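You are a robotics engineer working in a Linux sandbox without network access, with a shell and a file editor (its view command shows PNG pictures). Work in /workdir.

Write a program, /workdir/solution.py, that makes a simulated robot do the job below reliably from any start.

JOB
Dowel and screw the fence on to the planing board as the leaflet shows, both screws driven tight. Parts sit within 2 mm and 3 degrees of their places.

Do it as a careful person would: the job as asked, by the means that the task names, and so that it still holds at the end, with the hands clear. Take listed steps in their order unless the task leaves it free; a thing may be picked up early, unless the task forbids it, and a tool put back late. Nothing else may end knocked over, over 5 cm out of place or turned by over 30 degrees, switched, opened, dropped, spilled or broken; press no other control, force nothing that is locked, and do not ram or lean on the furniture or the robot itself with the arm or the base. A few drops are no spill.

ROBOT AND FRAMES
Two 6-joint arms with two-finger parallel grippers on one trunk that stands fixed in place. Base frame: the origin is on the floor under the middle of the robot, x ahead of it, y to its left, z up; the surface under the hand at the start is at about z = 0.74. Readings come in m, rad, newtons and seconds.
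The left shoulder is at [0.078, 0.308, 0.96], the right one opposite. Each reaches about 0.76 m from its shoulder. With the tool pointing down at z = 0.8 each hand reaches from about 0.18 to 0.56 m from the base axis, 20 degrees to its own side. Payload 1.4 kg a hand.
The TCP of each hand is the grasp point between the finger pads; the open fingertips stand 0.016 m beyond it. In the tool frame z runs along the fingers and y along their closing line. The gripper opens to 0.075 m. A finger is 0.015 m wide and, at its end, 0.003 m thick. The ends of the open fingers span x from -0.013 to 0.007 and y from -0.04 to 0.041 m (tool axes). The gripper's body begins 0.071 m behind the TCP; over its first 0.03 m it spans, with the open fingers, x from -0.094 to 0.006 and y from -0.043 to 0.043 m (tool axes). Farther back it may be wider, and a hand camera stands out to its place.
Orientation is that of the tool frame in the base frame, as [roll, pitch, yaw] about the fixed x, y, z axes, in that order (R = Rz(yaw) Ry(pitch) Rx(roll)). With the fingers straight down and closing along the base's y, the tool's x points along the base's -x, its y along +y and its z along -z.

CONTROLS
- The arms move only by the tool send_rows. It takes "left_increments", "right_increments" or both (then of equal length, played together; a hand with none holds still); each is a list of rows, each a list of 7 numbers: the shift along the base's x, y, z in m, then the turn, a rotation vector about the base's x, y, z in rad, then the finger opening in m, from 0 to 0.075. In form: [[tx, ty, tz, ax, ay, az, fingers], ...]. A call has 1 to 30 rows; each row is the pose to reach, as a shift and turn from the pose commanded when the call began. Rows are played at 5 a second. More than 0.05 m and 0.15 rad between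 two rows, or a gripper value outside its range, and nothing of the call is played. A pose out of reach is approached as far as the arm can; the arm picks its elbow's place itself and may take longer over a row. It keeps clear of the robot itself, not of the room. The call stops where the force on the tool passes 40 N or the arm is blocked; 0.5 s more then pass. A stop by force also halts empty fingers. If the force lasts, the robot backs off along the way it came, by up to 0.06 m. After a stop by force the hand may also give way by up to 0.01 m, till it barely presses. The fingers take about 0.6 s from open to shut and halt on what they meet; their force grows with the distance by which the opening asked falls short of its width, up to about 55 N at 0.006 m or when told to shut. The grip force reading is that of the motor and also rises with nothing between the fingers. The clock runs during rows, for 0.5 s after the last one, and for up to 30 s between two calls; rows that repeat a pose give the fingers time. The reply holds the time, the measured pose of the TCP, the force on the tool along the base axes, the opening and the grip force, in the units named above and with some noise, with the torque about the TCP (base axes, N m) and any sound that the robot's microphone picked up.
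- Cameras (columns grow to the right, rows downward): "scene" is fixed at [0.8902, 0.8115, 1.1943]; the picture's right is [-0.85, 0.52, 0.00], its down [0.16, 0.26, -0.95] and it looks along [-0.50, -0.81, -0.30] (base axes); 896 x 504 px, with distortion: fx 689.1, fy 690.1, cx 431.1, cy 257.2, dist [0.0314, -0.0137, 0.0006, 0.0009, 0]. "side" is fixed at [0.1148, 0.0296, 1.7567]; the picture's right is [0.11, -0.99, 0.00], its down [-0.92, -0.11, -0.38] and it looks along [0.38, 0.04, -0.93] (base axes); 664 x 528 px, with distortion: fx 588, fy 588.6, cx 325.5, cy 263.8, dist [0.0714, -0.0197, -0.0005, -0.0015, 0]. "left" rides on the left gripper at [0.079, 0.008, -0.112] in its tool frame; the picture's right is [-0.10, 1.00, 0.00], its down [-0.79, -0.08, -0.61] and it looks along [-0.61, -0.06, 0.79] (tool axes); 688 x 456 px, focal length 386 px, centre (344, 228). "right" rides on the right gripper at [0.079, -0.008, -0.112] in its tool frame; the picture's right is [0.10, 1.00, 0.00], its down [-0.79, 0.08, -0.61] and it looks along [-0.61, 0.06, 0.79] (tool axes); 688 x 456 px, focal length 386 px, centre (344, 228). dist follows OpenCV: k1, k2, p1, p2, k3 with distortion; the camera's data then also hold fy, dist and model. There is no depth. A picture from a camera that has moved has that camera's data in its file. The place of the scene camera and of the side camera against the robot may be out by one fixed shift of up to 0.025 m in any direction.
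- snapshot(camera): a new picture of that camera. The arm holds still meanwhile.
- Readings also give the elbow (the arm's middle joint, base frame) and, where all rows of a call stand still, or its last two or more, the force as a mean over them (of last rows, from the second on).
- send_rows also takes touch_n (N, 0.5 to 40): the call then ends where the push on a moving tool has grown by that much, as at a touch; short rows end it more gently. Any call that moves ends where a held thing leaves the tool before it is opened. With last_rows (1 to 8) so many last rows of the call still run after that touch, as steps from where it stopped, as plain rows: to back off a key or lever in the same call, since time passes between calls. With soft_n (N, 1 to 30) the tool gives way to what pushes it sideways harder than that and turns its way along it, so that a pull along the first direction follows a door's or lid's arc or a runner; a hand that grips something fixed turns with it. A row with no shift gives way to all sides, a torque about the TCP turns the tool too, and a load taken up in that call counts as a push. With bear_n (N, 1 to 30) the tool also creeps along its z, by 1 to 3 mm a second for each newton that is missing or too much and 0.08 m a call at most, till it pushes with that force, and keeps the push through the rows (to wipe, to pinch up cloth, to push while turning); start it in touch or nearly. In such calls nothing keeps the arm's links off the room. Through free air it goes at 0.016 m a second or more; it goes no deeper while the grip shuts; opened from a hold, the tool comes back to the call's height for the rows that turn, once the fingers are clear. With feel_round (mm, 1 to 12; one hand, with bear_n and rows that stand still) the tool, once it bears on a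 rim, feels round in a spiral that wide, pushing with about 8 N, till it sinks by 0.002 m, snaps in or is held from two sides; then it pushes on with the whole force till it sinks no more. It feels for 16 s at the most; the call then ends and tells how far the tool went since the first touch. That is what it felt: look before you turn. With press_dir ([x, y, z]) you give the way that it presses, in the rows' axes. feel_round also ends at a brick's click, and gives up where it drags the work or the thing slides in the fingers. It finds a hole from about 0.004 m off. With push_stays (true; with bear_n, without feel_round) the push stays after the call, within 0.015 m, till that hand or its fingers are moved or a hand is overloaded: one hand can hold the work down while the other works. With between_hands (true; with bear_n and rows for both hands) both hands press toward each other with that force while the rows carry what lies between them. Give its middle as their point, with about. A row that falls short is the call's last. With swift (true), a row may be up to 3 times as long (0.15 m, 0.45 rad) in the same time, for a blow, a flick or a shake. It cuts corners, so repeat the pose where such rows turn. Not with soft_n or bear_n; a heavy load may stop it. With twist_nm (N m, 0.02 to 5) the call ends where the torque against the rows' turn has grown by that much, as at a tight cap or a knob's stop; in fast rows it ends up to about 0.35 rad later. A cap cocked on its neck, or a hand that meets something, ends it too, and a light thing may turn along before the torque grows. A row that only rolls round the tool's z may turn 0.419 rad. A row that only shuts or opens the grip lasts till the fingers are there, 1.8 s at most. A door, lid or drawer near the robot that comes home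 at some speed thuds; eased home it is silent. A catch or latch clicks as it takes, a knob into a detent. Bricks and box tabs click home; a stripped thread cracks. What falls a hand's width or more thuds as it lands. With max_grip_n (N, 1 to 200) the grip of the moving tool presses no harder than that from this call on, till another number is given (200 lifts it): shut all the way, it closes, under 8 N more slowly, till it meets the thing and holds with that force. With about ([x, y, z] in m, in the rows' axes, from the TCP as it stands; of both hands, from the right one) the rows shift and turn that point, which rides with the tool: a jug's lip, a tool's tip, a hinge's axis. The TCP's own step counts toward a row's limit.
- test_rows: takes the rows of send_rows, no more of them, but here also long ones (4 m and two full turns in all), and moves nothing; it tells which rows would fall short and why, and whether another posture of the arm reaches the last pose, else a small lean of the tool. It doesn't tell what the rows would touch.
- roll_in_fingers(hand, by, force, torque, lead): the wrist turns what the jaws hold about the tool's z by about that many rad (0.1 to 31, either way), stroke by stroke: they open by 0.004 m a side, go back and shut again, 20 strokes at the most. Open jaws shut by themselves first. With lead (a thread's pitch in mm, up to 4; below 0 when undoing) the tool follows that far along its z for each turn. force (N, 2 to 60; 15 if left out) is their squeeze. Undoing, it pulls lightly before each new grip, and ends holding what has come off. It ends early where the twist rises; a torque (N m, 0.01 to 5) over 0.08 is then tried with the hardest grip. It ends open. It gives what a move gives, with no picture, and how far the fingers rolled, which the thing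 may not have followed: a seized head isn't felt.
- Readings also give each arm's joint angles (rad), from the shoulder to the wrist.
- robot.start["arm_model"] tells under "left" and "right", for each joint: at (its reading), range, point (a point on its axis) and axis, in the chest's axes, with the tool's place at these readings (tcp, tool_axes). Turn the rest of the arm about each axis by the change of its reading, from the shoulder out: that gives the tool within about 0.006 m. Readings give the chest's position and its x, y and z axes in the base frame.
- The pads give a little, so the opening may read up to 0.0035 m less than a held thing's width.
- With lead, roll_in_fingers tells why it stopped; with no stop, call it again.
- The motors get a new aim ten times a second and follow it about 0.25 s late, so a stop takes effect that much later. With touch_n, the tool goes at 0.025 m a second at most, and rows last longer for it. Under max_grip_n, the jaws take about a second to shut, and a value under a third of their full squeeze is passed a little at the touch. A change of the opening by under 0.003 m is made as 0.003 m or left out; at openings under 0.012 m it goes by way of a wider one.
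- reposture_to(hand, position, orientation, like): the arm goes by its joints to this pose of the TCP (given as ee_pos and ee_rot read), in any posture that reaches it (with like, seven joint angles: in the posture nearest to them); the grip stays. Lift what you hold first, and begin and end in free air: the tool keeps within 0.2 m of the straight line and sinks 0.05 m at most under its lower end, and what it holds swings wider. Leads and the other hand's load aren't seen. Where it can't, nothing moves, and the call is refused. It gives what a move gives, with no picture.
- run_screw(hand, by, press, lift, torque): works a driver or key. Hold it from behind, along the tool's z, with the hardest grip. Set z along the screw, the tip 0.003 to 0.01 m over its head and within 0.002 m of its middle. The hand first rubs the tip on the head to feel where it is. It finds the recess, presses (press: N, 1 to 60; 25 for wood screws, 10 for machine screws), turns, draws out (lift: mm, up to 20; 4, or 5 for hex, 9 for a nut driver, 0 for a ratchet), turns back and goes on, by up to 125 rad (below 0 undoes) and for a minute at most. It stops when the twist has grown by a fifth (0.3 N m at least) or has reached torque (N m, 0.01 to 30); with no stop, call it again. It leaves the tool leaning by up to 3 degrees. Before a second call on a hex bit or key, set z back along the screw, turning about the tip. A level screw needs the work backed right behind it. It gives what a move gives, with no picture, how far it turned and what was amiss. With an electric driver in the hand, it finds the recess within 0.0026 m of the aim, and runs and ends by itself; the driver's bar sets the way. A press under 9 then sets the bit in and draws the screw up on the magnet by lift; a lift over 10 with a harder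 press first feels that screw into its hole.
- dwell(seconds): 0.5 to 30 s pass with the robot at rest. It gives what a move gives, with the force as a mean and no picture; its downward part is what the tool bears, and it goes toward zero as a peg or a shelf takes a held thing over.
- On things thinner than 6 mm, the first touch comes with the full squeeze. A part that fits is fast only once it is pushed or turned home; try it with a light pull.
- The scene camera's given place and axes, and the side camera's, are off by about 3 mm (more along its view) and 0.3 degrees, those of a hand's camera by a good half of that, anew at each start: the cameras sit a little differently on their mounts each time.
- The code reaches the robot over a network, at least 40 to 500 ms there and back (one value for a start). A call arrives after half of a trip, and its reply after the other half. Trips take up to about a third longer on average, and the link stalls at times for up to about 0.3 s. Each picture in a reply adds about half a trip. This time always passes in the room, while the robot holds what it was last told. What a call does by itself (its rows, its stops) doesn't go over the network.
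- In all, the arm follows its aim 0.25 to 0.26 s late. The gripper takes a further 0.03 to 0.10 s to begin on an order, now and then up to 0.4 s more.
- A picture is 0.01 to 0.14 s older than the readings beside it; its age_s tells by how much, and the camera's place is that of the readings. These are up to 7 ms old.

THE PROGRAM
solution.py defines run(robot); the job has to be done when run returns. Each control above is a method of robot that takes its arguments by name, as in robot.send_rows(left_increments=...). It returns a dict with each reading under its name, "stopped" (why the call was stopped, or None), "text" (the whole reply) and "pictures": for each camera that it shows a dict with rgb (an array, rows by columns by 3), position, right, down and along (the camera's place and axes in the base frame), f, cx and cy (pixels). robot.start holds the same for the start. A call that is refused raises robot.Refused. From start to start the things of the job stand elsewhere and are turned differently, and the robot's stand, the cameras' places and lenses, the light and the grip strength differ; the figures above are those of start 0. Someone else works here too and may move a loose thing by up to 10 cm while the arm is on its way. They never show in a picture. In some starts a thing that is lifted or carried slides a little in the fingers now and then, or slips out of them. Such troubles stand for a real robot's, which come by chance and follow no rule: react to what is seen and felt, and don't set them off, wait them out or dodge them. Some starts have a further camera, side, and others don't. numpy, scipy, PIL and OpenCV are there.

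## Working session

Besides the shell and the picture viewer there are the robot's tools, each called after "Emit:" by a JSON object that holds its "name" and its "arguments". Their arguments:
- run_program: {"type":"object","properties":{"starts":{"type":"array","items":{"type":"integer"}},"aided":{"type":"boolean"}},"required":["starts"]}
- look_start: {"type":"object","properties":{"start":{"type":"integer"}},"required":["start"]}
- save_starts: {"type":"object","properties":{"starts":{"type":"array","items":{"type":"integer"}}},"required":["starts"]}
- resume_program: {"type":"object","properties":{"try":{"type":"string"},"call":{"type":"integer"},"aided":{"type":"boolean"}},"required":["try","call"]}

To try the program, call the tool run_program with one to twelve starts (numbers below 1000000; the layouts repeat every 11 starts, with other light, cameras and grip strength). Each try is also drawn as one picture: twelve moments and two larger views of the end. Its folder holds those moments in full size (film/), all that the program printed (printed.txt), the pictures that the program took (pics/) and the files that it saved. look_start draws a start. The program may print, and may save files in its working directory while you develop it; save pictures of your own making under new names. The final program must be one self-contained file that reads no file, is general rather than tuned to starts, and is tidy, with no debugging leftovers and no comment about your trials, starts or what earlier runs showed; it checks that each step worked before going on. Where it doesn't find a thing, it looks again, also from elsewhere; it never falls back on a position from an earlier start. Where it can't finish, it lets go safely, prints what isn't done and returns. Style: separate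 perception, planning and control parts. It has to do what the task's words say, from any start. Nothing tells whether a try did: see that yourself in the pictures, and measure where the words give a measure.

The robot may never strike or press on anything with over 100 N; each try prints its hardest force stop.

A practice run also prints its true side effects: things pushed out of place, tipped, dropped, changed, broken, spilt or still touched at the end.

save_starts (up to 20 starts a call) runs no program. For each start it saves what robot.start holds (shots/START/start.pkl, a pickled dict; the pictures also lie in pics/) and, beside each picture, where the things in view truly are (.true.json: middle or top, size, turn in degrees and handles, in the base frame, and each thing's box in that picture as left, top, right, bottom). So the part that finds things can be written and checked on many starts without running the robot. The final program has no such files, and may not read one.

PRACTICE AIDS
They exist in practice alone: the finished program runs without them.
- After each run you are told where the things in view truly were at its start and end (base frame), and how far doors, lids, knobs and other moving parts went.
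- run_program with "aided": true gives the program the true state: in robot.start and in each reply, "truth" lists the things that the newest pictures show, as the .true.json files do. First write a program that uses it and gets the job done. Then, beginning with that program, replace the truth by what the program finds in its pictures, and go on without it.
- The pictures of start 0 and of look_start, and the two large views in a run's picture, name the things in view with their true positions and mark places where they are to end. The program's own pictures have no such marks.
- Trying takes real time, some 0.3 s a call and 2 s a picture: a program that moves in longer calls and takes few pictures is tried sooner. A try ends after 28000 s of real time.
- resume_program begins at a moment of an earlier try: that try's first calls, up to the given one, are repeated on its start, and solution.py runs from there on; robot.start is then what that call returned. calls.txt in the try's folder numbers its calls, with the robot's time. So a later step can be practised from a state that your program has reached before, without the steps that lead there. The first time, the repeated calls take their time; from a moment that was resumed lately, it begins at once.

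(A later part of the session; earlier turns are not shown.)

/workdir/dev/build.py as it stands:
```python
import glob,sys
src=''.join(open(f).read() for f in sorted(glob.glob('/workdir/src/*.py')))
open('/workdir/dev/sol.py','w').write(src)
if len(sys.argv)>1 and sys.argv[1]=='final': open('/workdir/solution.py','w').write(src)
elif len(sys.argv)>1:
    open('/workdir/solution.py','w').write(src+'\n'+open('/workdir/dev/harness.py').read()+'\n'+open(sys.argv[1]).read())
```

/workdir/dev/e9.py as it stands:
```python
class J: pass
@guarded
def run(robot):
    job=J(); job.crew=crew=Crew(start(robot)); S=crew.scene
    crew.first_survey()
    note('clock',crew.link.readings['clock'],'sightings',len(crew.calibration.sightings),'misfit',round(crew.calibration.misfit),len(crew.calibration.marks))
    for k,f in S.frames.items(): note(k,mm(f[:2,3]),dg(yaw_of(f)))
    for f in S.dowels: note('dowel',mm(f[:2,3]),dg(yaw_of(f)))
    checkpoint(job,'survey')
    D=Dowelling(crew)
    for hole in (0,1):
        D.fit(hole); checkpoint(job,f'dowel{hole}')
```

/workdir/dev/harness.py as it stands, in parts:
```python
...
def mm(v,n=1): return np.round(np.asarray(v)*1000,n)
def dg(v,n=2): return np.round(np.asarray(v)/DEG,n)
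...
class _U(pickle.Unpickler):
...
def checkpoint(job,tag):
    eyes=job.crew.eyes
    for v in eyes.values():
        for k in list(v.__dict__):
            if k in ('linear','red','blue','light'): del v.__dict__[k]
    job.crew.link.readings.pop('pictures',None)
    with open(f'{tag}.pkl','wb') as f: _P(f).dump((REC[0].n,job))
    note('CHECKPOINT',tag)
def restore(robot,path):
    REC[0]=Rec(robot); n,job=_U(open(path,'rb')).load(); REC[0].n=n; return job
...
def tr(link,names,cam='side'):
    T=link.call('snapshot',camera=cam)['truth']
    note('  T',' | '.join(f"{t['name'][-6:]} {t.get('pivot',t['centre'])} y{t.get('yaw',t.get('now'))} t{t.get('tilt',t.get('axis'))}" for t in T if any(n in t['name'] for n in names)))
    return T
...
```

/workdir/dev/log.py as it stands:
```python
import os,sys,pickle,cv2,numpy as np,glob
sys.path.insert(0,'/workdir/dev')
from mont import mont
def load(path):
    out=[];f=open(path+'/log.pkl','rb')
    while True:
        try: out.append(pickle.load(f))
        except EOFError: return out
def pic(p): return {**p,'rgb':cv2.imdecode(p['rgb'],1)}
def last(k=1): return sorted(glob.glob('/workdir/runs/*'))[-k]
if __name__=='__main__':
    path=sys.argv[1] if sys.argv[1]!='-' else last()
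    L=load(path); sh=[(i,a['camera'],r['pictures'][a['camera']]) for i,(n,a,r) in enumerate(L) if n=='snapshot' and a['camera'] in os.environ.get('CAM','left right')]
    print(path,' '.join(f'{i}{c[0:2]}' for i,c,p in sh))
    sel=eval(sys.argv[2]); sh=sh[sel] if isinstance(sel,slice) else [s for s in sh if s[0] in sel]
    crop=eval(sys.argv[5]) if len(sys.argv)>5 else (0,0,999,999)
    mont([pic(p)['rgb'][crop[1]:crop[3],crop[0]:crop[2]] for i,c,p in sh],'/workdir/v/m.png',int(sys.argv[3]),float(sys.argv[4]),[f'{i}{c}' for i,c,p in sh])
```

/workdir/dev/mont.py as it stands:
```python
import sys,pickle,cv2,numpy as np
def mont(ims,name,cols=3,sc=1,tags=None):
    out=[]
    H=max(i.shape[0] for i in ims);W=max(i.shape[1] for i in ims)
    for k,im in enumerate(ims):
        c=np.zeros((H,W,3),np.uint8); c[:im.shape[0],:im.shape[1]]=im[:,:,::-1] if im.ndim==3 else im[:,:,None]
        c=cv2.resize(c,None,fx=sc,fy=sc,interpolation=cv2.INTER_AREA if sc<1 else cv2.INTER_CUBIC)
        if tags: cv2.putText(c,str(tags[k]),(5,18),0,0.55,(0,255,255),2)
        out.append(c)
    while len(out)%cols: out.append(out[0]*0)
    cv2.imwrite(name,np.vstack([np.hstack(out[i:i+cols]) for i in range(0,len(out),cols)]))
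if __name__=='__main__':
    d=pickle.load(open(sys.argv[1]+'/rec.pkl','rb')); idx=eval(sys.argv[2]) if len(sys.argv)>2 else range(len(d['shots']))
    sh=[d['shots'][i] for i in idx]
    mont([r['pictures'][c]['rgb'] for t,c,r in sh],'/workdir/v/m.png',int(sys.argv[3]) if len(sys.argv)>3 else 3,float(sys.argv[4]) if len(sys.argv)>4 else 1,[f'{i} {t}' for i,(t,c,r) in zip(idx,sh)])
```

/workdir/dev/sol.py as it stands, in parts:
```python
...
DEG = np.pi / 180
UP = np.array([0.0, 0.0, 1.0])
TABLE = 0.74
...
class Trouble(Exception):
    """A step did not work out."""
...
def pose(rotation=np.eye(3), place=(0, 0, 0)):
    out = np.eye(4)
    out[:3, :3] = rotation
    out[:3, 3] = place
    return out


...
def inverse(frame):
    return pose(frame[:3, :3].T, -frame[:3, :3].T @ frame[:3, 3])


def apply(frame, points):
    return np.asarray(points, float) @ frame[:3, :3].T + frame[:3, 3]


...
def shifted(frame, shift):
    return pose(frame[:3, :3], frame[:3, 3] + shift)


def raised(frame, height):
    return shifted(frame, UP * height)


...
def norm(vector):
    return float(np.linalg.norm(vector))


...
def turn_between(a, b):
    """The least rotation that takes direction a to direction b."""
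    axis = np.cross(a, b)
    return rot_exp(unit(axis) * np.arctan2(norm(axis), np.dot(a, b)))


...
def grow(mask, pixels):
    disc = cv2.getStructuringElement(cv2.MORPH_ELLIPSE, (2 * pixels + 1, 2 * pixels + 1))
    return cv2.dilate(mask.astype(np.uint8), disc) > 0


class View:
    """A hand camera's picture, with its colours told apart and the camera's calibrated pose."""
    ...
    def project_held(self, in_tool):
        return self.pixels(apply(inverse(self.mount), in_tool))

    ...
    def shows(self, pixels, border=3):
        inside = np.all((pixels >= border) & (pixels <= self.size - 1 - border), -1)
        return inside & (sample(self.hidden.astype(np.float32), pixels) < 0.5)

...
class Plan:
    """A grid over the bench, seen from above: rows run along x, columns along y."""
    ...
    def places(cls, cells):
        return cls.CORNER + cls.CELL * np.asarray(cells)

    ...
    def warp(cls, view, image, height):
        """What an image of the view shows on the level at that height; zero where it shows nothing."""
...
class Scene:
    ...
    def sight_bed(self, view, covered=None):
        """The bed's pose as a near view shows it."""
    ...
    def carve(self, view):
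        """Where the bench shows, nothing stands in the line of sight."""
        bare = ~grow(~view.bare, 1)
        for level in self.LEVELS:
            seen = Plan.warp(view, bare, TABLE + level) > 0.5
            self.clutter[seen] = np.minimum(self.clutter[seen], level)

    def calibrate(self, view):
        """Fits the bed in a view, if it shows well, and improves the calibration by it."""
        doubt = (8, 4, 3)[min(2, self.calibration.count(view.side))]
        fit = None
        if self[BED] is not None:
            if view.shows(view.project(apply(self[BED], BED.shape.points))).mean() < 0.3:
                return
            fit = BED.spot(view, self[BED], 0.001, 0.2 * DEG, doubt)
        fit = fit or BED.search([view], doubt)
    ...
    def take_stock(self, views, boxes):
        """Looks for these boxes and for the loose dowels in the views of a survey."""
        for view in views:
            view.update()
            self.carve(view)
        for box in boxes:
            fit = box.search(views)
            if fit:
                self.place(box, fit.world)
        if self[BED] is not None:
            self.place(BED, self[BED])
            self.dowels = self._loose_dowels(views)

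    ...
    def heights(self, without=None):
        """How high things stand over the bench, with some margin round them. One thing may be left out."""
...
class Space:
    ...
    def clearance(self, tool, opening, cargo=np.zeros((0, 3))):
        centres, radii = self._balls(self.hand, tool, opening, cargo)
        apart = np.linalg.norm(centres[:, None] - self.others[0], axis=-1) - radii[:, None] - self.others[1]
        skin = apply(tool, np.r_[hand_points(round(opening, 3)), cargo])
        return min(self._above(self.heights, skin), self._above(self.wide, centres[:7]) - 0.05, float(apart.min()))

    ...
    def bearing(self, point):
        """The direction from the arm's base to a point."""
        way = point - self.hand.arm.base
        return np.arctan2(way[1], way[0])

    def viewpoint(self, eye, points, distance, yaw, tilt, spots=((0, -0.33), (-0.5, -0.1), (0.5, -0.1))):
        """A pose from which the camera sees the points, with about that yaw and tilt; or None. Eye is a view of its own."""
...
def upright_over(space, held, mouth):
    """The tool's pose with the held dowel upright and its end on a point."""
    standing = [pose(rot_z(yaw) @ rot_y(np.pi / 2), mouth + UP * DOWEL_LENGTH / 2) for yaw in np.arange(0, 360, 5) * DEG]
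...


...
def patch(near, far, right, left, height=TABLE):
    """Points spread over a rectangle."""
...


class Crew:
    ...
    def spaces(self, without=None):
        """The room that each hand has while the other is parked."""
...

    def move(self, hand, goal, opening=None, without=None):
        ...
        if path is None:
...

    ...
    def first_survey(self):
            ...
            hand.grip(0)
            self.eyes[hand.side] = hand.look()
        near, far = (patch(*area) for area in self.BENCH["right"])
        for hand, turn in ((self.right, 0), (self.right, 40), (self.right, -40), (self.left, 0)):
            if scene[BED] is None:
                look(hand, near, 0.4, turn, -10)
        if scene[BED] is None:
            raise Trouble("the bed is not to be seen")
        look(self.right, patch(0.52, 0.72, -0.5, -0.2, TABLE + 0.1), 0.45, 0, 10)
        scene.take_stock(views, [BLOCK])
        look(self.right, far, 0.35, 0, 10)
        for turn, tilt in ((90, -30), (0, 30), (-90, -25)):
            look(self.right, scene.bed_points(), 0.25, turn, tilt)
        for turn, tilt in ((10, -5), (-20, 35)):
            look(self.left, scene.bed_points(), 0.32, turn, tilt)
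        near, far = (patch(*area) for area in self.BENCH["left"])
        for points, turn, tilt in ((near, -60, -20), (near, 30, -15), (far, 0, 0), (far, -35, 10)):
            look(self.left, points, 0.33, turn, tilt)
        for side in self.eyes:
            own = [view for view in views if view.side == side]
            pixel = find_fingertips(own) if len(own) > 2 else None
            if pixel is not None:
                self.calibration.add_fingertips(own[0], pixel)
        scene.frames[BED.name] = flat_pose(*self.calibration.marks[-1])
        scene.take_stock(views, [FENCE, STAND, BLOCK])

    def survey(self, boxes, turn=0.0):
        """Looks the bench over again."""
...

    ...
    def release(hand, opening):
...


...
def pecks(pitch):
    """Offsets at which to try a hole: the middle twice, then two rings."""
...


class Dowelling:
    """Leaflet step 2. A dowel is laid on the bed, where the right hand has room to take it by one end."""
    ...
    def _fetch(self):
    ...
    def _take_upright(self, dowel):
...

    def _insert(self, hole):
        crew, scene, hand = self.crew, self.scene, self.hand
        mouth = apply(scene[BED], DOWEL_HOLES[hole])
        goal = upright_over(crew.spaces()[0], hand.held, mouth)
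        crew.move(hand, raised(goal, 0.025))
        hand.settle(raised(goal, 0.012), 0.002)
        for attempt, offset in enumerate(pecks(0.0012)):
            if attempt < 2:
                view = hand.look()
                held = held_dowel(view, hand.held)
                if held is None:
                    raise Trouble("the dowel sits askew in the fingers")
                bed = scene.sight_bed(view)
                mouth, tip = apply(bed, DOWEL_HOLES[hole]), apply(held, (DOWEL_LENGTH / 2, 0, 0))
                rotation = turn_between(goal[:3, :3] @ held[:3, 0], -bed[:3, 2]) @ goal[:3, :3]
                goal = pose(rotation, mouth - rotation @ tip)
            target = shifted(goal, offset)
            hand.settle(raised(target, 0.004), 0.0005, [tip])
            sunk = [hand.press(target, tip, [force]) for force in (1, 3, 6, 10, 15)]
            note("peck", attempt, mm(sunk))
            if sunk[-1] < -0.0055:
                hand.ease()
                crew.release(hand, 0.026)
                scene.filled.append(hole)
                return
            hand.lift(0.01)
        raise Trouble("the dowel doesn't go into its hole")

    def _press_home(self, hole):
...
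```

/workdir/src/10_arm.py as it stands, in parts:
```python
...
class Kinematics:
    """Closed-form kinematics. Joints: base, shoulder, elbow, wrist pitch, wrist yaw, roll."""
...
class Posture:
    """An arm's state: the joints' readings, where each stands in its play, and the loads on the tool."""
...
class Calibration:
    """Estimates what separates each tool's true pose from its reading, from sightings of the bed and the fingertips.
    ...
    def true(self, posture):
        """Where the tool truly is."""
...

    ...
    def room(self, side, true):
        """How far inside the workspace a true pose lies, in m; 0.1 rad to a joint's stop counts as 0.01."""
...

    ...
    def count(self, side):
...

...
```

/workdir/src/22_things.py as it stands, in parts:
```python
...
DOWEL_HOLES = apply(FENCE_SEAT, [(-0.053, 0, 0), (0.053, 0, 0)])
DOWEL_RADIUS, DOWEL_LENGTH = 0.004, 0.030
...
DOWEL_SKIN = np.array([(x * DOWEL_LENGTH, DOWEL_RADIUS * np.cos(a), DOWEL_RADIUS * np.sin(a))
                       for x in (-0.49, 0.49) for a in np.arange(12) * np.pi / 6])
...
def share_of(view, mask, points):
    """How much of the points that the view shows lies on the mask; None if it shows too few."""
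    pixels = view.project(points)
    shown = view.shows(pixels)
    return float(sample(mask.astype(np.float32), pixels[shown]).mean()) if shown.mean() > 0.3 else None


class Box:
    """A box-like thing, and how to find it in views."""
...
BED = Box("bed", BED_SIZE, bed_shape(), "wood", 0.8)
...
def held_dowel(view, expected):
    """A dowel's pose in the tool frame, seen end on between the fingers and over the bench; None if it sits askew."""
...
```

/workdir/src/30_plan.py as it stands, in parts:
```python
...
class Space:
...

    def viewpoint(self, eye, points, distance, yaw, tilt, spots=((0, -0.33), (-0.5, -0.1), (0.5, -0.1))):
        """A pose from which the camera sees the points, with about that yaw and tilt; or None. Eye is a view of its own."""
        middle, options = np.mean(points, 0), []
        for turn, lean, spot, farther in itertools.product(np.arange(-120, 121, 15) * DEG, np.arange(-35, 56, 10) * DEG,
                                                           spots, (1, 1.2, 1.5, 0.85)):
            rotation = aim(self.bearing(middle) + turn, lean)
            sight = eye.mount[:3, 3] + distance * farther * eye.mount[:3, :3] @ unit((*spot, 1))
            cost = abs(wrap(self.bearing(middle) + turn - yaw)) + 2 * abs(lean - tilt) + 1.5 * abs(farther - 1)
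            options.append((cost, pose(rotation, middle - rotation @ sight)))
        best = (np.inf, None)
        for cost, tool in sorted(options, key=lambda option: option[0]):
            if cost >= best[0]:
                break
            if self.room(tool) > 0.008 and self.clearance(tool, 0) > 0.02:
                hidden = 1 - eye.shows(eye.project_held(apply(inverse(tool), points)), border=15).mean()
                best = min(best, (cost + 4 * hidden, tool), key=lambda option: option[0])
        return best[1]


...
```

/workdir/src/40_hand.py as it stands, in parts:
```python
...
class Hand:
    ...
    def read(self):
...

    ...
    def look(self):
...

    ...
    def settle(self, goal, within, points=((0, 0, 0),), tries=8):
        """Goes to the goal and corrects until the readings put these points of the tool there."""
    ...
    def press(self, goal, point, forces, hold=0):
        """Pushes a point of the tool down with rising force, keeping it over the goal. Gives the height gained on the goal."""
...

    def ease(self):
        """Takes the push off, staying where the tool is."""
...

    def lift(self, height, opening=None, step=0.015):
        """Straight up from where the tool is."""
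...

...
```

Emit:
{"name": "run_program", "arguments": {"starts": [0]}}

```text
start 0: the program ran to its end; ended at 129 s after 62 calls; force stops 0; side effects: planing dowel2 is still touched; picture: runs/021_start0/film.png
truly, at the start (base frame, m): rebated birch bed middle [0.449, -0.182, 0.752], turned 95.0 degrees; walnut fence middle [0.638, 0.02, 0.751], turned -179.0 degrees; wooden dowel middle [0.609, -0.084, 0.744], turned 139.0 degrees; wooden dowel middle [0.605, 0.083, 0.744], turned 42.0 degrees; wood screw middle [0.443, 0.083, 0.763], turned 11.0 degrees; wood screw middle [0.473, 0.088, 0.763], turned 11.0 degrees; walnut peg middle [0.405, 0.321, 0.765], turned 90.0 degrees; walnut peg middle [0.405, 0.289, 0.765], turned 90.0 degrees; walnut peg middle [0.405, 0.257, 0.765], turned 90.0 degrees; peg block middle [0.405, 0.273, 0.751], turned -90.0 degrees; electric cross screwdriver middle [0.567, -0.371, 0.899], turned 0.0 degrees; walnut peg middle [0.405, 0.225, 0.765], turned 90.0 degrees; way bar (green end pushed in: it drives in; red: o middle [0.567, -0.376, 0.848], slid to 0.005 (shut -0.005, open 0.005); electric cross screwdriver shaft middle [0.567, -0.37, 0.795], turned to 0.0 degrees (shut 0.0, open 360.0); cross screwdriver middle [0.651, -0.37, 0.841], turned 0.0 degrees; tool block middle [0.61, -0.37, 0.775], turned 0.0 degrees
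truly, at the end (base frame, m): rebated birch bed middle [0.449, -0.182, 0.752], turned 95.0 degrees; walnut fence middle [0.638, 0.02, 0.751], turned -179.0 degrees; wooden dowel middle [0.609, -0.084, 0.744], turned 139.0 degrees; wooden dowel middle [0.428, -0.268, 0.792], turned 77.0 degrees; wood screw middle [0.443, 0.083, 0.763], turned 11.0 degrees; wood screw middle [0.473, 0.088, 0.763], turned 11.0 degrees; electric cross screwdriver shaft middle [0.567, -0.37, 0.795], turned to 0.0 degrees (shut 0.0, open 360.0); way bar (green end pushed in: it drives in; red: o middle [0.567, -0.376, 0.848], slid to 0.005 (shut -0.005, open 0.005); electric cross screwdriver middle [0.567, -0.371, 0.899], turned 0.0 degrees; tool block middle [0.61, -0.37, 0.775], turned 0.0 degrees; walnut peg middle [0.405, 0.321, 0.765], turned 90.0 degrees; walnut peg middle [0.405, 0.289, 0.765], turned 90.0 degrees; cross screwdriver middle [0.651, -0.37, 0.841], turned 0.0 degrees; walnut peg middle [0.405, 0.257, 0.765], turned 90.0 degrees; peg block middle [0.405, 0.273, 0.751], turned -90.0 degrees; walnut peg middle [0.405, 0.225, 0.765], turned 90.0 degrees
truly, parts that move: way bar (green end pushed in: it drives in; red: o slides from -5 (shut) to 5 (open) mm: 5 at the start, 5 to 5 on the way, 5 at the end; electric cross screwdriver shaft turns from 0 (shut) to 360 (open) degrees: 0 at the start, 0 to 0 on the way, 0 at the end
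FAILED Trouble('the dowel sits askew in the fingers')
```

```bash
cd /workdir; cat runs/021_start0/notes.txt; python3 dev/log.py - "slice(0,99)" 4 0.55
```

```text
30 clock 63.9 sightings 6 misfit 73 1
30 bed [ 446.5 -178.8] 5.56
30 block [ 609.1 -364.2] 0.63
30 fence [633.4  26.1] 1.92
30 stand [426.2  83.8] 11.18
30 dowel [602.4  89.2] -49.55
30 dowel [607.1 -80.3] 46.93
30 CHECKPOINT survey
30 dowel [602.4  89.2 744. ] left cost 0.2
32 seen [-1.5  0.5  0. ] 1.77
37 take left height 1.5 width 6.5
45 put 0.8
51 on bed [-5.1 59.3 28. ] 0.32 0.83
58 take right height 2.0 width 6.5
62 held 26.1 0.0
62 Traceback (most recent call last):
  File "solution.py", line 1811, in run
    try: f(robot)
         ~^^^^^^^
  File "solution.py", line 1826, in run
    D.fit(hole); checkpoint(job,f'dowel{hole}')
    ~~~~~^^^^^^
  File "solution.py", line 1673, in fit
    self._insert(hole)
    ~~~~~~~~~~~~^^^^^^
  File "solution.py", line 1731, in _insert
    raise Trouble("the dowel sits askew in the fingers")
<run_path>.Trouble: the dowel sits askew in the fingers

/workdir/runs/021_start0 2le 4ri 7ri 9ri 11ri 13ri 15ri 17ri 20le 22le 24le 26le 28le 30le 32le 51ri 62ri
```

View /workdir/v/m.png

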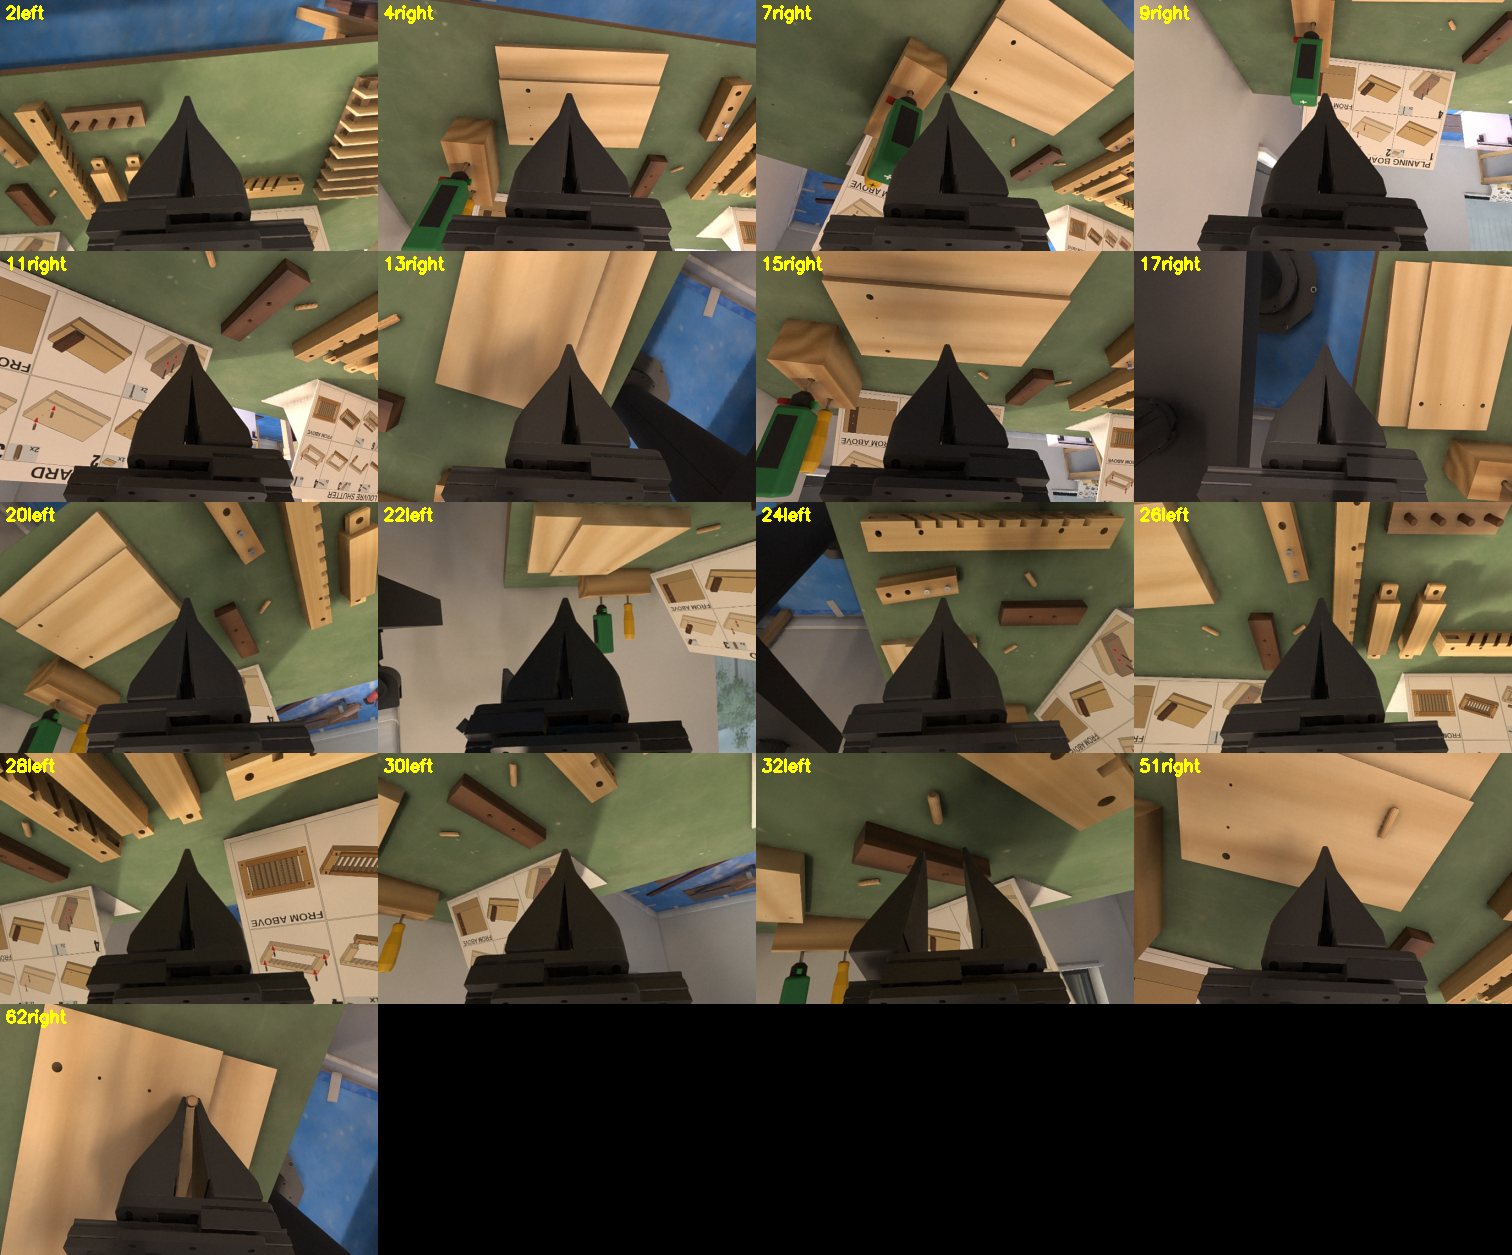

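```bash
cd /workdir; cat > dev/off.py <<'E'
import sys,pickle,json,glob; sys.path.insert(0,'/workdir/dev')
exec(''.join(open(f).read() for f in sorted(glob.glob('/workdir/src/*.py'))))
exec(open('/workdir/dev/harness.py').read())
from log import load,pic,last; from mont import mont
def note(*a): print('  note',*a)
def getjob(path): return _U(open(path,'rb')).load()[1]
def allof(path):
    out=[];f=open(path,'rb')
    while True:
        try: out.append(pickle.load(f))
        except EOFError: return out
def views(run):
    """call number -> function that gives the View as the program had it"""
    L={r['n']:r for n,a,r in load(run)}; out={}
    S=load(sorted(glob.glob('/workdir/runs/018_start0'))[0])[0][2]
    if 'arm_model' in L[min(L)]: S=L[min(L)]
    kin={s:Kinematics(S['arm_model'][s],S['chest position']) for s in ('left','right')}
    for d in allof(run+'/views.pkl'):
        def make(d=d,cal=None):
            if cal is None: cal=Calibration(kin); cal.terms=d['terms']
            v=View(pic(L[d['n']]['pictures'][d['side']]),d['read'],Posture(**d['posture']),d['opening'],cal); v.held=d['held']; return v
        out[d['n']]=make
    return out
def paint(v):
    im=v.rgb.copy()*.45
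    for m,c in ((v.bench,(0,90,0)),(v.wood,(130,120,0)),(v.walnut,(140,0,0)),(v.floor,(0,0,130)),(v.gripper,(60,0,60))): im[m]+=c
    return im.clip(0,255).astype(np.uint8)
def dots(im,px,c,s=1,r=8):
    for p in np.reshape(px,(-1,2)):
        if np.all(np.abs(p)<3000): cv2.circle(im,tuple(np.round((p+.5)*s*8-4).astype(int)),r,c,-1,cv2.LINE_AA,3)
    return im
def rgb(v,s=1): return cv2.resize(v.rgb.astype(np.uint8),None,fx=s,fy=s,interpolation=cv2.INTER_CUBIC)
def show(ims,cols=2,scale=1,labels=None): mont(ims,'/workdir/v/m.png',cols,scale,labels or [str(i) for i in range(len(ims))])
def layout(k):
    T={}
    for f in glob.glob(f'/workdir/shots/{k}/pics/*.true.json'):
        for t in json.load(open(f))['things']:
            L=T.setdefault(t['name'],[])
            if not any(np.allclose(t['centre'],u['centre'],atol=.002) for u in L): L.append(t)
    return T
def yawtilt(T):
    z=T[:3,2]; y=T[:3,1]; yaw=np.arctan2(-y[0],y[1]); f=np.array([np.cos(yaw),np.sin(yaw),0]); return dg([yaw,np.arctan2(z@f,-z[2])],0)
E
sed -i "s/sh=\[(i,a\['camera'\]/sh=[(r.get('n',i),a['camera']/" dev/log.py
cat > /tmp/a.py <<'E'
exec(open('/workdir/dev/off.py').read())
job=getjob('runs/021_start0/survey.pkl'); c=job.crew
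import time
for side,pts,d,turn,tilt in [('right',patch(.52,.72,-.5,-.2,TABLE+.07),d,t,-5) for d in (.3,.36) for t in (0,)]+[('right',patch(*c.BENCH['right'][1]),d,t,-5) for d in (.35,.45) for t in (0,50)]+[('left',patch(*c.BENCH['left'][1]),d,t,-5) for d in (.35,.45) for t in (0,-50,40)]:
    sp=c.spaces()[side=='left']; t0=time.time(); eye=c.eyes[side]
    g=sp.viewpoint(eye,pts,d,sp.bearing(pts.mean(0))+turn*DEG,tilt*DEG)
    print(side,d,turn,mm(g[:3,3],0),yawtilt(g),eye.shows(eye.project_held(apply(inverse(g),pts)),border=15).mean(),round(time.time()-t0,1))
h=c.scene.heights(); show([np.repeat((h[::-1,::-1]/0.06*255).clip(0,255).astype(np.uint8)[...,None],3,2)],1,2)
E
python3 /tmp/a.py
```

```text
Traceback (most recent call last):
  File "/tmp/a.py", line 2, in <module>
    job=getjob('runs/021_start0/survey.pkl'); c=job.crew
  File "<string>", line 6, in getjob
  File "<string>", line 26, in persistent_load
KeyError: 'J'
```

View /workdir/v/m.png

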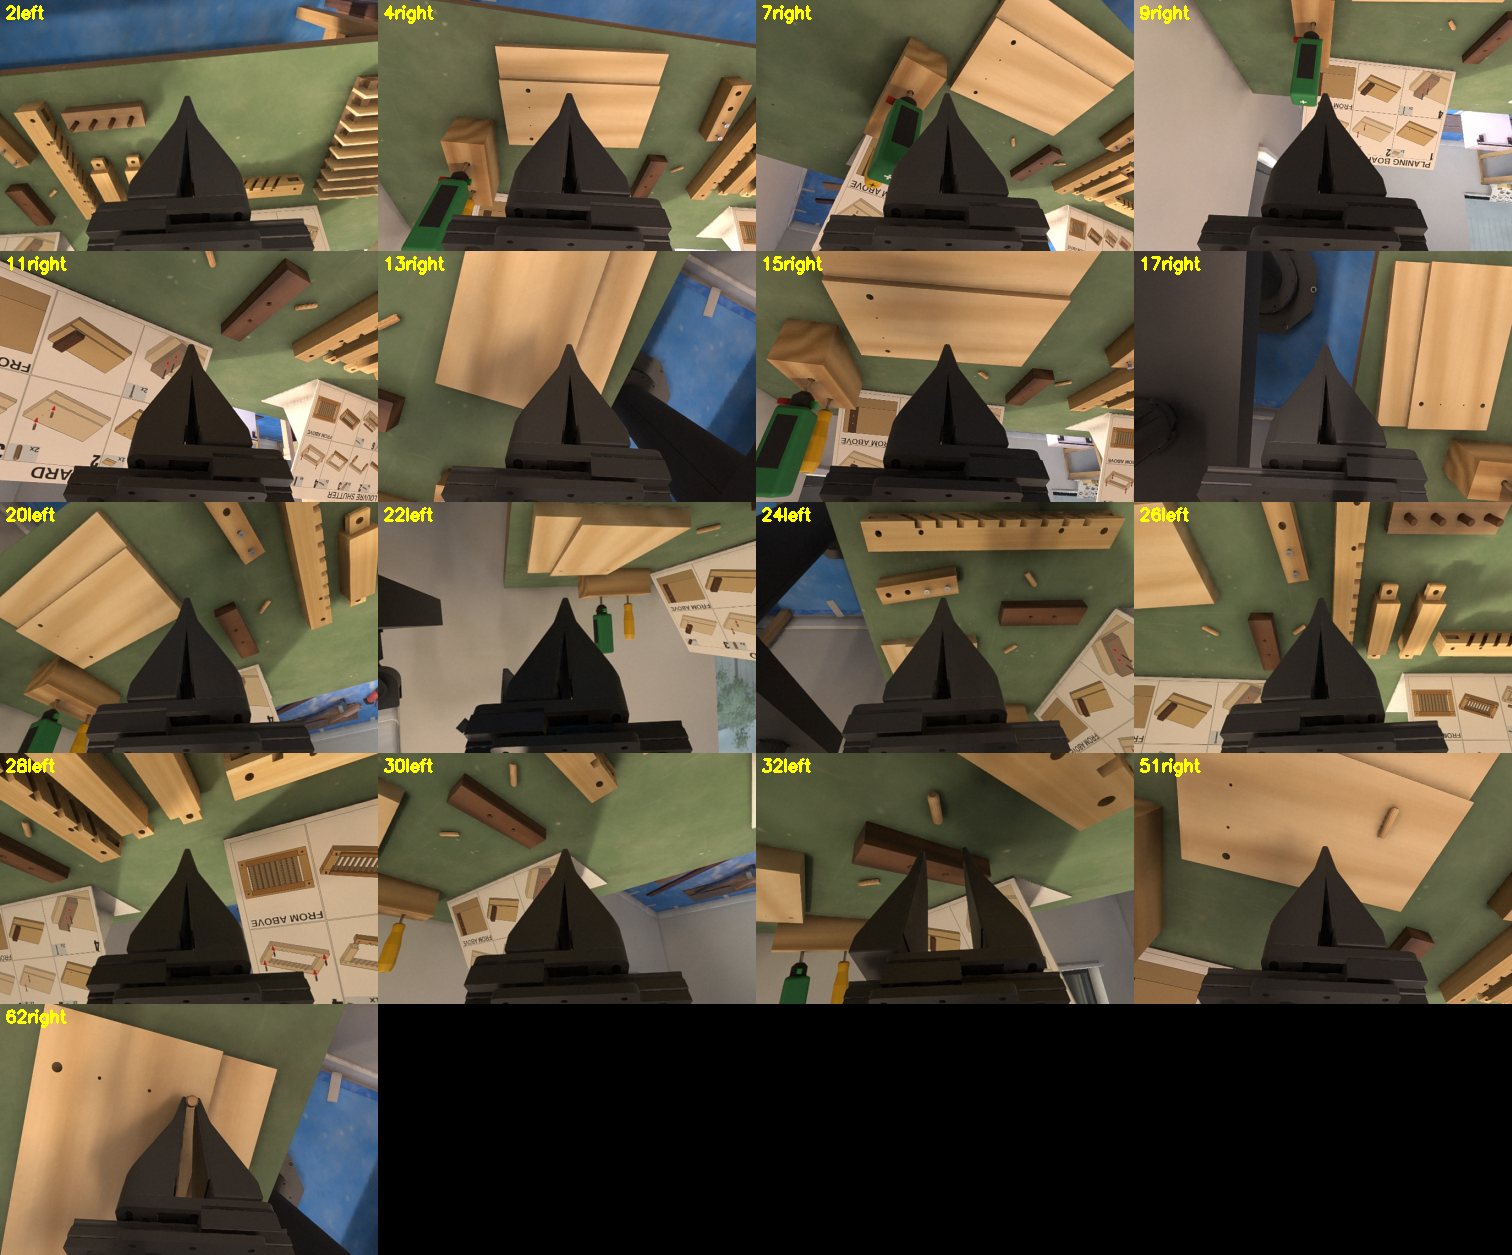

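```bash
cd /workdir; echo 'class J: pass' >> dev/harness.py; sed -i '1d' dev/e9.py; sed -i 's/spots=((0, -0.33), (-0.5, -0.1), (0.5, -0.1))/spots=((0, -0.33), (-0.5, -0.1), (0.5, -0.1), (-0.55, 0.2), (0.55, 0.2))/' src/30_plan.py; python3 /tmp/a.py
```

```text
right 0.3 0 [ 431. -336.  942.] [-5. 45.] 1.0 0.3
right 0.36 0 [ 398. -336. 1015.] [-5. 35.] 1.0 0.2
right 0.35 0 [ 573. -111.  922.] [20. 25.] 0.75 0.3
right 0.35 50 [ 433. -285.  967.] [80. 15.] 0.875 0.2
right 0.45 0 [496. -89. 993.] [ 5. 25.] 0.875 0.2
right 0.45 50 [ 425. -295.  976.] [80. 15.] 0.875 0.2
left 0.35 0 [566. 142. 922.] [-18.  25.] 0.6875 0.3
left 0.35 -50 [458. 158. 934.] [-63.   5.] 0.5625 0.3
left 0.35 40 [523.  20. 867.] [27. 45.] 0.875 0.3
left 0.45 0 [500. 166. 993.] [-18.  25.] 0.75 0.3
left 0.45 -50 [440. 169. 955.] [-63.   5.] 0.5625 0.3
left 0.45 40 [471.  -3. 955.] [27. 35.] 0.875 0.3
```

View /workdir/v/m.png

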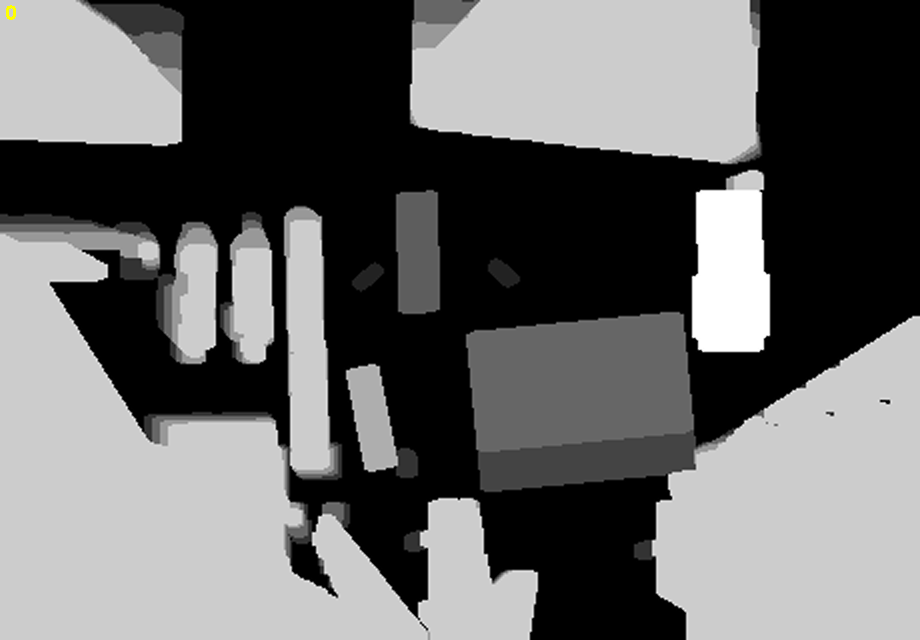

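```bash
cd /workdir; cat > dev/ed.py <<'E'
def sub(f,a,b,n=1):
    f='/workdir/src/'+[x for x in __import__('os').listdir('/workdir/src') if x.startswith(str(f))][0] if isinstance(f,int) or len(f)<3 else f
    s=open(f).read(); assert s.count(a)>=1,(f,a); assert n==0 or s.count(a)==1,('many',f,a); open(f,'w').write(s.replace(a,b))
def between(f,a,b,new):
    f='/workdir/src/'+[x for x in __import__('os').listdir('/workdir/src') if x.startswith(str(f))][0]
    s=open(f).read(); i=s.index(a); j=s.index(b,i+1) if b else len(s); open(f,'w').write(s[:i]+new+s[j:])
E
python3 - <<'E'
exec(open('/workdir/dev/ed.py').read())
sub(24,'''np.float32)

    def __getitem__''','''np.float32)
        self.green = np.zeros(Plan.SHAPE, bool)

    def __getitem__''')
sub(24,'''            self.clutter[seen] = np.minimum(self.clutter[seen], level)
''','''            self.clutter[seen] = np.minimum(self.clutter[seen], level)
        self.green |= Plan.warp(view, ~grow(~view.bench, 2), TABLE) > 0.5

    def bare_spots(self, near):
        """Points of the bench with only bench round them, the nearest first."""
        free = ~grow(~self.green | (self.heights() > 0), 7)
        spots = Plan.places(6 * np.argwhere(free[::6, ::6]))
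        spots = np.c_[spots, np.full(len(spots), TABLE)]
        return spots[np.argsort(np.linalg.norm(spots - near, axis=1))]
''')
sub(24,'''            self.carve(view)
        for box''','''            self.carve(view)
        self.clutter[:np.argmax(self.green.sum(1) > 60)] = 0
        for box''')
sub(45,'''patch(0.52, 0.72, -0.5, -0.2, TABLE + 0.1), 0.45, 0, 10)''','''patch(0.48, 0.68, -0.48, -0.2, TABLE + 0.07), 0.33, 20, 10)''')
sub(45,'''look(self.right, far, 0.35, 0, 10)''','''look(self.right, far, 0.4, 0, 15)''')
sub(45,'''        for points, turn, tilt in ((near, -60, -20), (near, 30, -15), (far, 0, 0), (far, -35, 10)):
            look(self.left, points, 0.33, turn, tilt)''','''        for points, distance, turn, tilt in ((near, 0.33, -60, -20), (near, 0.33, 30, -15), (far, 0.4, 0, 15), (far, 0.4, -50, 5)):
            look(self.left, points, distance, turn, tilt)''')
between(50,'    def _insert','            target =','''    def _measure(self, goal):
        """The held dowel's pose in the tool frame, seen against the bench."""
        crew, hand = self.crew, self.hand
        space, tip = crew.spaces()[0], apply(goal @ hand.held, (DOWEL_LENGTH / 2, 0, 0))
        tools = (shifted(goal, spot + UP * 0.045 - tip) for spot in self.scene.bare_spots(tip))
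        for tool in itertools.islice((tool for tool in tools if space.room(tool) > 0.005 and space.clearance(tool, 0.01) > 0.01), 0, 9, 8):
            crew.move(hand, tool)
            held = held_dowel(hand.look(), hand.held)
            if held is not None:
                return held
        raise Trouble("the dowel sits askew in the fingers")

    def _insert(self, hole):
        crew, scene, hand = self.crew, self.scene, self.hand
        goal = upright_over(crew.spaces()[0], hand.held, apply(scene[BED], DOWEL_HOLES[hole]))
        held = self._measure(goal)
        tip = apply(held, (DOWEL_LENGTH / 2, 0, 0))
        crew.move(hand, raised(goal, 0.02))
        for attempt, offset in enumerate(pecks(0.0012)):
            if attempt < 2:
                hand.settle(raised(goal, 0.01), 0.002)
                bed = scene.sight_bed(hand.look())
                rotation = turn_between(goal[:3, :3] @ held[:3, 0], -bed[:3, 2]) @ goal[:3, :3]
                goal = pose(rotation, apply(bed, DOWEL_HOLES[hole]) - rotation @ tip)
''')
E
python3 dev/build.py dev/e9.py
```

```text
(no output)
```

Emit:
{"name": "run_program", "arguments": {"starts": [0]}}

```text
start 0: the program ran to its end; ended at 159 s after 86 calls; force stops 0; side effects: planing dowel2 is still touched; picture: runs/022_start0/film.png
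truly, at the start (base frame, m): rebated birch bed middle [0.449, -0.182, 0.752], turned 95.0 degrees; walnut fence middle [0.638, 0.02, 0.751], turned -179.0 degrees; wooden dowel middle [0.609, -0.084, 0.744], turned 139.0 degrees; wooden dowel middle [0.605, 0.083, 0.744], turned 42.0 degrees; wood screw middle [0.443, 0.083, 0.763], turned 11.0 degrees; wood screw middle [0.473, 0.088, 0.763], turned 11.0 degrees; walnut peg middle [0.405, 0.321, 0.765], turned 90.0 degrees; walnut peg middle [0.405, 0.289, 0.765], turned 90.0 degrees; walnut peg middle [0.405, 0.257, 0.765], turned 90.0 degrees; peg block middle [0.405, 0.273, 0.751], turned -90.0 degrees; electric cross screwdriver middle [0.567, -0.371, 0.899], turned 0.0 degrees; walnut peg middle [0.405, 0.225, 0.765], turned 90.0 degrees; way bar (green end pushed in: it drives in; red: o middle [0.567, -0.376, 0.848], slid to 0.005 (shut -0.005, open 0.005); electric cross screwdriver shaft middle [0.567, -0.37, 0.795], turned to 0.0 degrees (shut 0.0, open 360.0); cross screwdriver middle [0.651, -0.37, 0.841], turned 0.0 degrees; tool block middle [0.61, -0.37, 0.775], turned 0.0 degrees
truly, at the end (base frame, m): rebated birch bed middle [0.446, -0.182, 0.76], turned 94.0 degrees; walnut fence middle [0.638, 0.02, 0.751], turned -179.0 degrees; wooden dowel middle [0.609, -0.084, 0.744], turned 139.0 degrees; wooden dowel middle [0.425, -0.268, 0.783], turned 62.0 degrees; wood screw middle [0.443, 0.083, 0.763], turned 11.0 degrees; wood screw middle [0.473, 0.088, 0.763], turned 11.0 degrees; electric cross screwdriver shaft middle [0.567, -0.37, 0.795], turned to 0.0 degrees (shut 0.0, open 360.0); way bar (green end pushed in: it drives in; red: o middle [0.567, -0.376, 0.848], slid to 0.005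 (shut -0.005, open 0.005); electric cross screwdriver middle [0.567, -0.371, 0.899], turned 0.0 degrees; tool block middle [0.61, -0.37, 0.775], turned 0.0 degrees; walnut peg middle [0.405, 0.321, 0.765], turned 90.0 degrees; walnut peg middle [0.405, 0.289, 0.765], turned 90.0 degrees; cross screwdriver middle [0.651, -0.37, 0.841], turned 0.0 degrees; walnut peg middle [0.405, 0.257, 0.765], turned 90.0 degrees; peg block middle [0.405, 0.273, 0.751], turned -90.0 degrees; walnut peg middle [0.405, 0.225, 0.765], turned 90.0 degrees
truly, parts that move: way bar (green end pushed in: it drives in; red: o slides from -5 (shut) to 5 (open) mm: 5 at the start, 5 to 5 on the way, 5 at the end; electric cross screwdriver shaft turns from 0 (shut) to 360 (open) degrees: 0 at the start, 0 to 0 on the way, 0 at the end
FAILED Trouble('the bed is no longer where it was')
```

```bash
cd /workdir; cat runs/022_start0/notes.txt
```

```text
30 clock 63.8 sightings 7 misfit 51 1
30 bed [ 446.3 -179.2] 5.52
30 fence [635.9  26.3] 1.99
30 stand [425.4  84.2] 11.19
30 block [ 608.  -365.3] 0.71
30 dowel [601.9  89.6] -47.18
30 dowel [606.8 -78.9] 46.8
30 CHECKPOINT survey
30 dowel [601.9  89.6 744. ] left cost 0.2
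32 seen [-0.6 -0.2  0. ] -0.52
38 take left height 2.0 width 6.5
45 put 1.2
51 on bed [-6.3 56.5 28. ] 0.1 0.72
58 take right height 2.3 width 6.5
61 held 7.4 -0.8
64 bed 125 126 [-0.6 -1.4  0.8] [ 0.26 -0.08 -0.05]
75 peck 0 [ 0.2 -0.4 -1.9 -3.6 -5.1]
86 Traceback (most recent call last):
  File "solution.py", line 1829, in run
    try: f(robot)
         ~^^^^^^^
  File "solution.py", line 1844, in run
    D.fit(hole); checkpoint(job,f'dowel{hole}')
    ~~~~~^^^^^^
  File "solution.py", line 1683, in fit
    self._insert(hole)
    ~~~~~~~~~~~~^^^^^^
  File "solution.py", line 1751, in _insert
    bed = scene.sight_bed(hand.look())
  File "solution.py", line 998, in sight_bed
    raise Trouble("the bed is no longer where it was")
<run_path>.Trouble: the bed is no longer where it was
```

```bash
cd /workdir; cat > dev/e10.py <<'E'
@guarded
def run(robot):
    job=restore(robot,'/workdir/runs/022_start0/survey.pkl'); crew=job.crew; scene=crew.scene; hand=crew.right
    D=Dowelling(crew); D._take_upright(D._fetch()); checkpoint(job,'upright'); hole=0
    goal = upright_over(crew.spaces()[0], hand.held, apply(scene[BED], DOWEL_HOLES[hole]))
    held = D._measure(goal)
    tip = apply(held, (DOWEL_LENGTH / 2, 0, 0))
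    crew.move(hand, raised(goal, 0.02))
    hand.settle(raised(goal, 0.01), 0.002)
    bed = scene.sight_bed(hand.look())
    rotation = turn_between(goal[:3, :3] @ held[:3, 0], -bed[:3, 2]) @ goal[:3, :3]
    goal = pose(rotation, apply(bed, DOWEL_HOLES[hole]) - rotation @ tip)
    for off in ((0,.008,0),(.004,0,0),(0,-.003,0),(.002,0,0),(0,.0015,0),(0,0,0)):
        target=shifted(goal,np.array(off)); hand.settle(raised(target, 0.004), 0.0005, [tip]); s=[]
        for f in (1,3,6,10,15,20):
            hand.press(target, tip, [f]); s.append(apply(hand.tool,tip)-apply(target,tip))
        note(off,*mm(np.transpose(s))); tr(crew.link,['dowel','bed'])
        if s[-1][2]-s[1][2]<-.004: break
        hand.lift(.01)
    hand.ease(); crew.release(hand,.026); scene.filled.append(0); tr(crew.link,['dowel','bed']); checkpoint(job,'in0')
    D._press_home(0); tr(crew.link,['dowel','bed']); checkpoint(job,'dowel0')
E
python3 dev/build.py dev/e10.py
```

```text
(no output)
```

Emit:
{"name": "resume_program", "arguments": {"try": "022_start0", "call": 30, "aided": true}}

```text
start 0: the program ran to its end; ended at 131 s after 37 calls; force stops 0; side effects: planing dowel2 is still touched; picture: runs/023_start0/film.png
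truly, at the start (base frame, m): rebated birch bed middle [0.449, -0.182, 0.752], turned 95.0 degrees; walnut fence middle [0.638, 0.02, 0.751], turned -179.0 degrees; wooden dowel middle [0.609, -0.084, 0.744], turned 139.0 degrees; wooden dowel middle [0.605, 0.083, 0.744], turned 42.0 degrees; wood screw middle [0.443, 0.083, 0.763], turned 11.0 degrees; wood screw middle [0.473, 0.088, 0.763], turned 11.0 degrees; walnut peg middle [0.405, 0.321, 0.765], turned 90.0 degrees; walnut peg middle [0.405, 0.289, 0.765], turned 90.0 degrees; walnut peg middle [0.405, 0.257, 0.765], turned 90.0 degrees; peg block middle [0.405, 0.273, 0.751], turned -90.0 degrees; electric cross screwdriver middle [0.567, -0.371, 0.899], turned 0.0 degrees; walnut peg middle [0.405, 0.225, 0.765], turned 90.0 degrees; way bar (green end pushed in: it drives in; red: o middle [0.567, -0.376, 0.848], slid to 0.005 (shut -0.005, open 0.005); electric cross screwdriver shaft middle [0.567, -0.37, 0.795], turned to 0.0 degrees (shut 0.0, open 360.0); cross screwdriver middle [0.651, -0.37, 0.841], turned 0.0 degrees; tool block middle [0.61, -0.37, 0.775], turned 0.0 degrees
truly, at the end (base frame, m): rebated birch bed middle [0.449, -0.182, 0.752], turned 95.0 degrees; walnut fence middle [0.638, 0.02, 0.751], turned -179.0 degrees; wooden dowel middle [0.609, -0.084, 0.744], turned 139.0 degrees; wooden dowel middle [0.448, -0.378, 0.797], turned 91.0 degrees; wood screw middle [0.443, 0.083, 0.763], turned 11.0 degrees; wood screw middle [0.473, 0.088, 0.763], turned 11.0 degrees; electric cross screwdriver shaft middle [0.567, -0.37, 0.795], turned to 0.0 degrees (shut 0.0, open 360.0); way bar (green end pushed in: it drives in; red: o middle [0.567, -0.376, 0.848], slid to 0.005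 (shut -0.005, open 0.005); electric cross screwdriver middle [0.567, -0.371, 0.899], turned 0.0 degrees; tool block middle [0.61, -0.37, 0.775], turned 0.0 degrees; cross screwdriver middle [0.651, -0.37, 0.841], turned 0.0 degrees; walnut peg middle [0.405, 0.321, 0.765], turned 90.0 degrees; walnut peg middle [0.405, 0.289, 0.765], turned 90.0 degrees; walnut peg middle [0.405, 0.257, 0.765], turned 90.0 degrees; peg block middle [0.405, 0.273, 0.751], turned -90.0 degrees; walnut peg middle [0.405, 0.225, 0.765], turned 90.0 degrees
truly, parts that move: way bar (green end pushed in: it drives in; red: o slides from -5 (shut) to 5 (open) mm: 5 at the start, 5 to 5 on the way, 5 at the end; electric cross screwdriver shaft turns from 0 (shut) to 360 (open) degrees: 0 at the start, 0 to 0 on the way, 0 at the end
FAILED Trouble('the dowel sits askew in the fingers')
```

```bash
cd /workdir; cat runs/023_start0/notes.txt
```

```text
30 dowel [601.9  89.6 744. ] left cost 0.2
32 seen [-0.7 -0.5  0. ] -0.73
45 take left height 2.7 width 6.5
50 put 1.2
56 on bed [-10.9  56.4  28. ] -0.79 0.69
62 take right height 2.7 width 6.5
63 CHECKPOINT upright
65 held 7.0 -0.2
67 held 7.0 -0.0
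67 Traceback (most recent call last):
  File "solution.py", line 1829, in run
    try: f(robot)
         ~^^^^^^^
  File "solution.py", line 1839, in run
    held = D._measure(goal)
  File "solution.py", line 1740, in _measure
    raise Trouble("the dowel sits askew in the fingers")
<run_path>.Trouble: the dowel sits askew in the fingers
```

```bash
cd /workdir; cat > /tmp/a.py <<'E'
exec(open('/workdir/dev/off.py').read())
ims=[]
for run,ns in (('runs/022_start0',(61,64)),('runs/023_start0',(65,67))):
    V=views(run)
    for n in ns:
        v=V[n](); im=rgb(v,6); rear=apply(v.held,(-.015+.0007,0,0)); ring=apply(v.held,DOWEL_SKIN)
        dots(im,v.project_held(ring[:12]),(255,0,0),6); dots(im,v.project_held(ring[12:]),(0,0,255),6)
        ims.append(im[145*6:215*6,315*6:380*6])
        print(n,mm(v.held[:3,3]),v.held[:3,0])
show(ims,4,1)
E
python3 /tmp/a.py
```

```text
61 [ 3.8 -0.  13.6] [-0.5234 -0.      0.8521]
64 [ 3.8 -0.  13.6] [-0.5234 -0.      0.8521]
65 [ 3.6 -0.  13.8] [-0.5189 -0.      0.8549]
67 [ 3.6 -0.  13.8] [-0.5189 -0.      0.8549]
```

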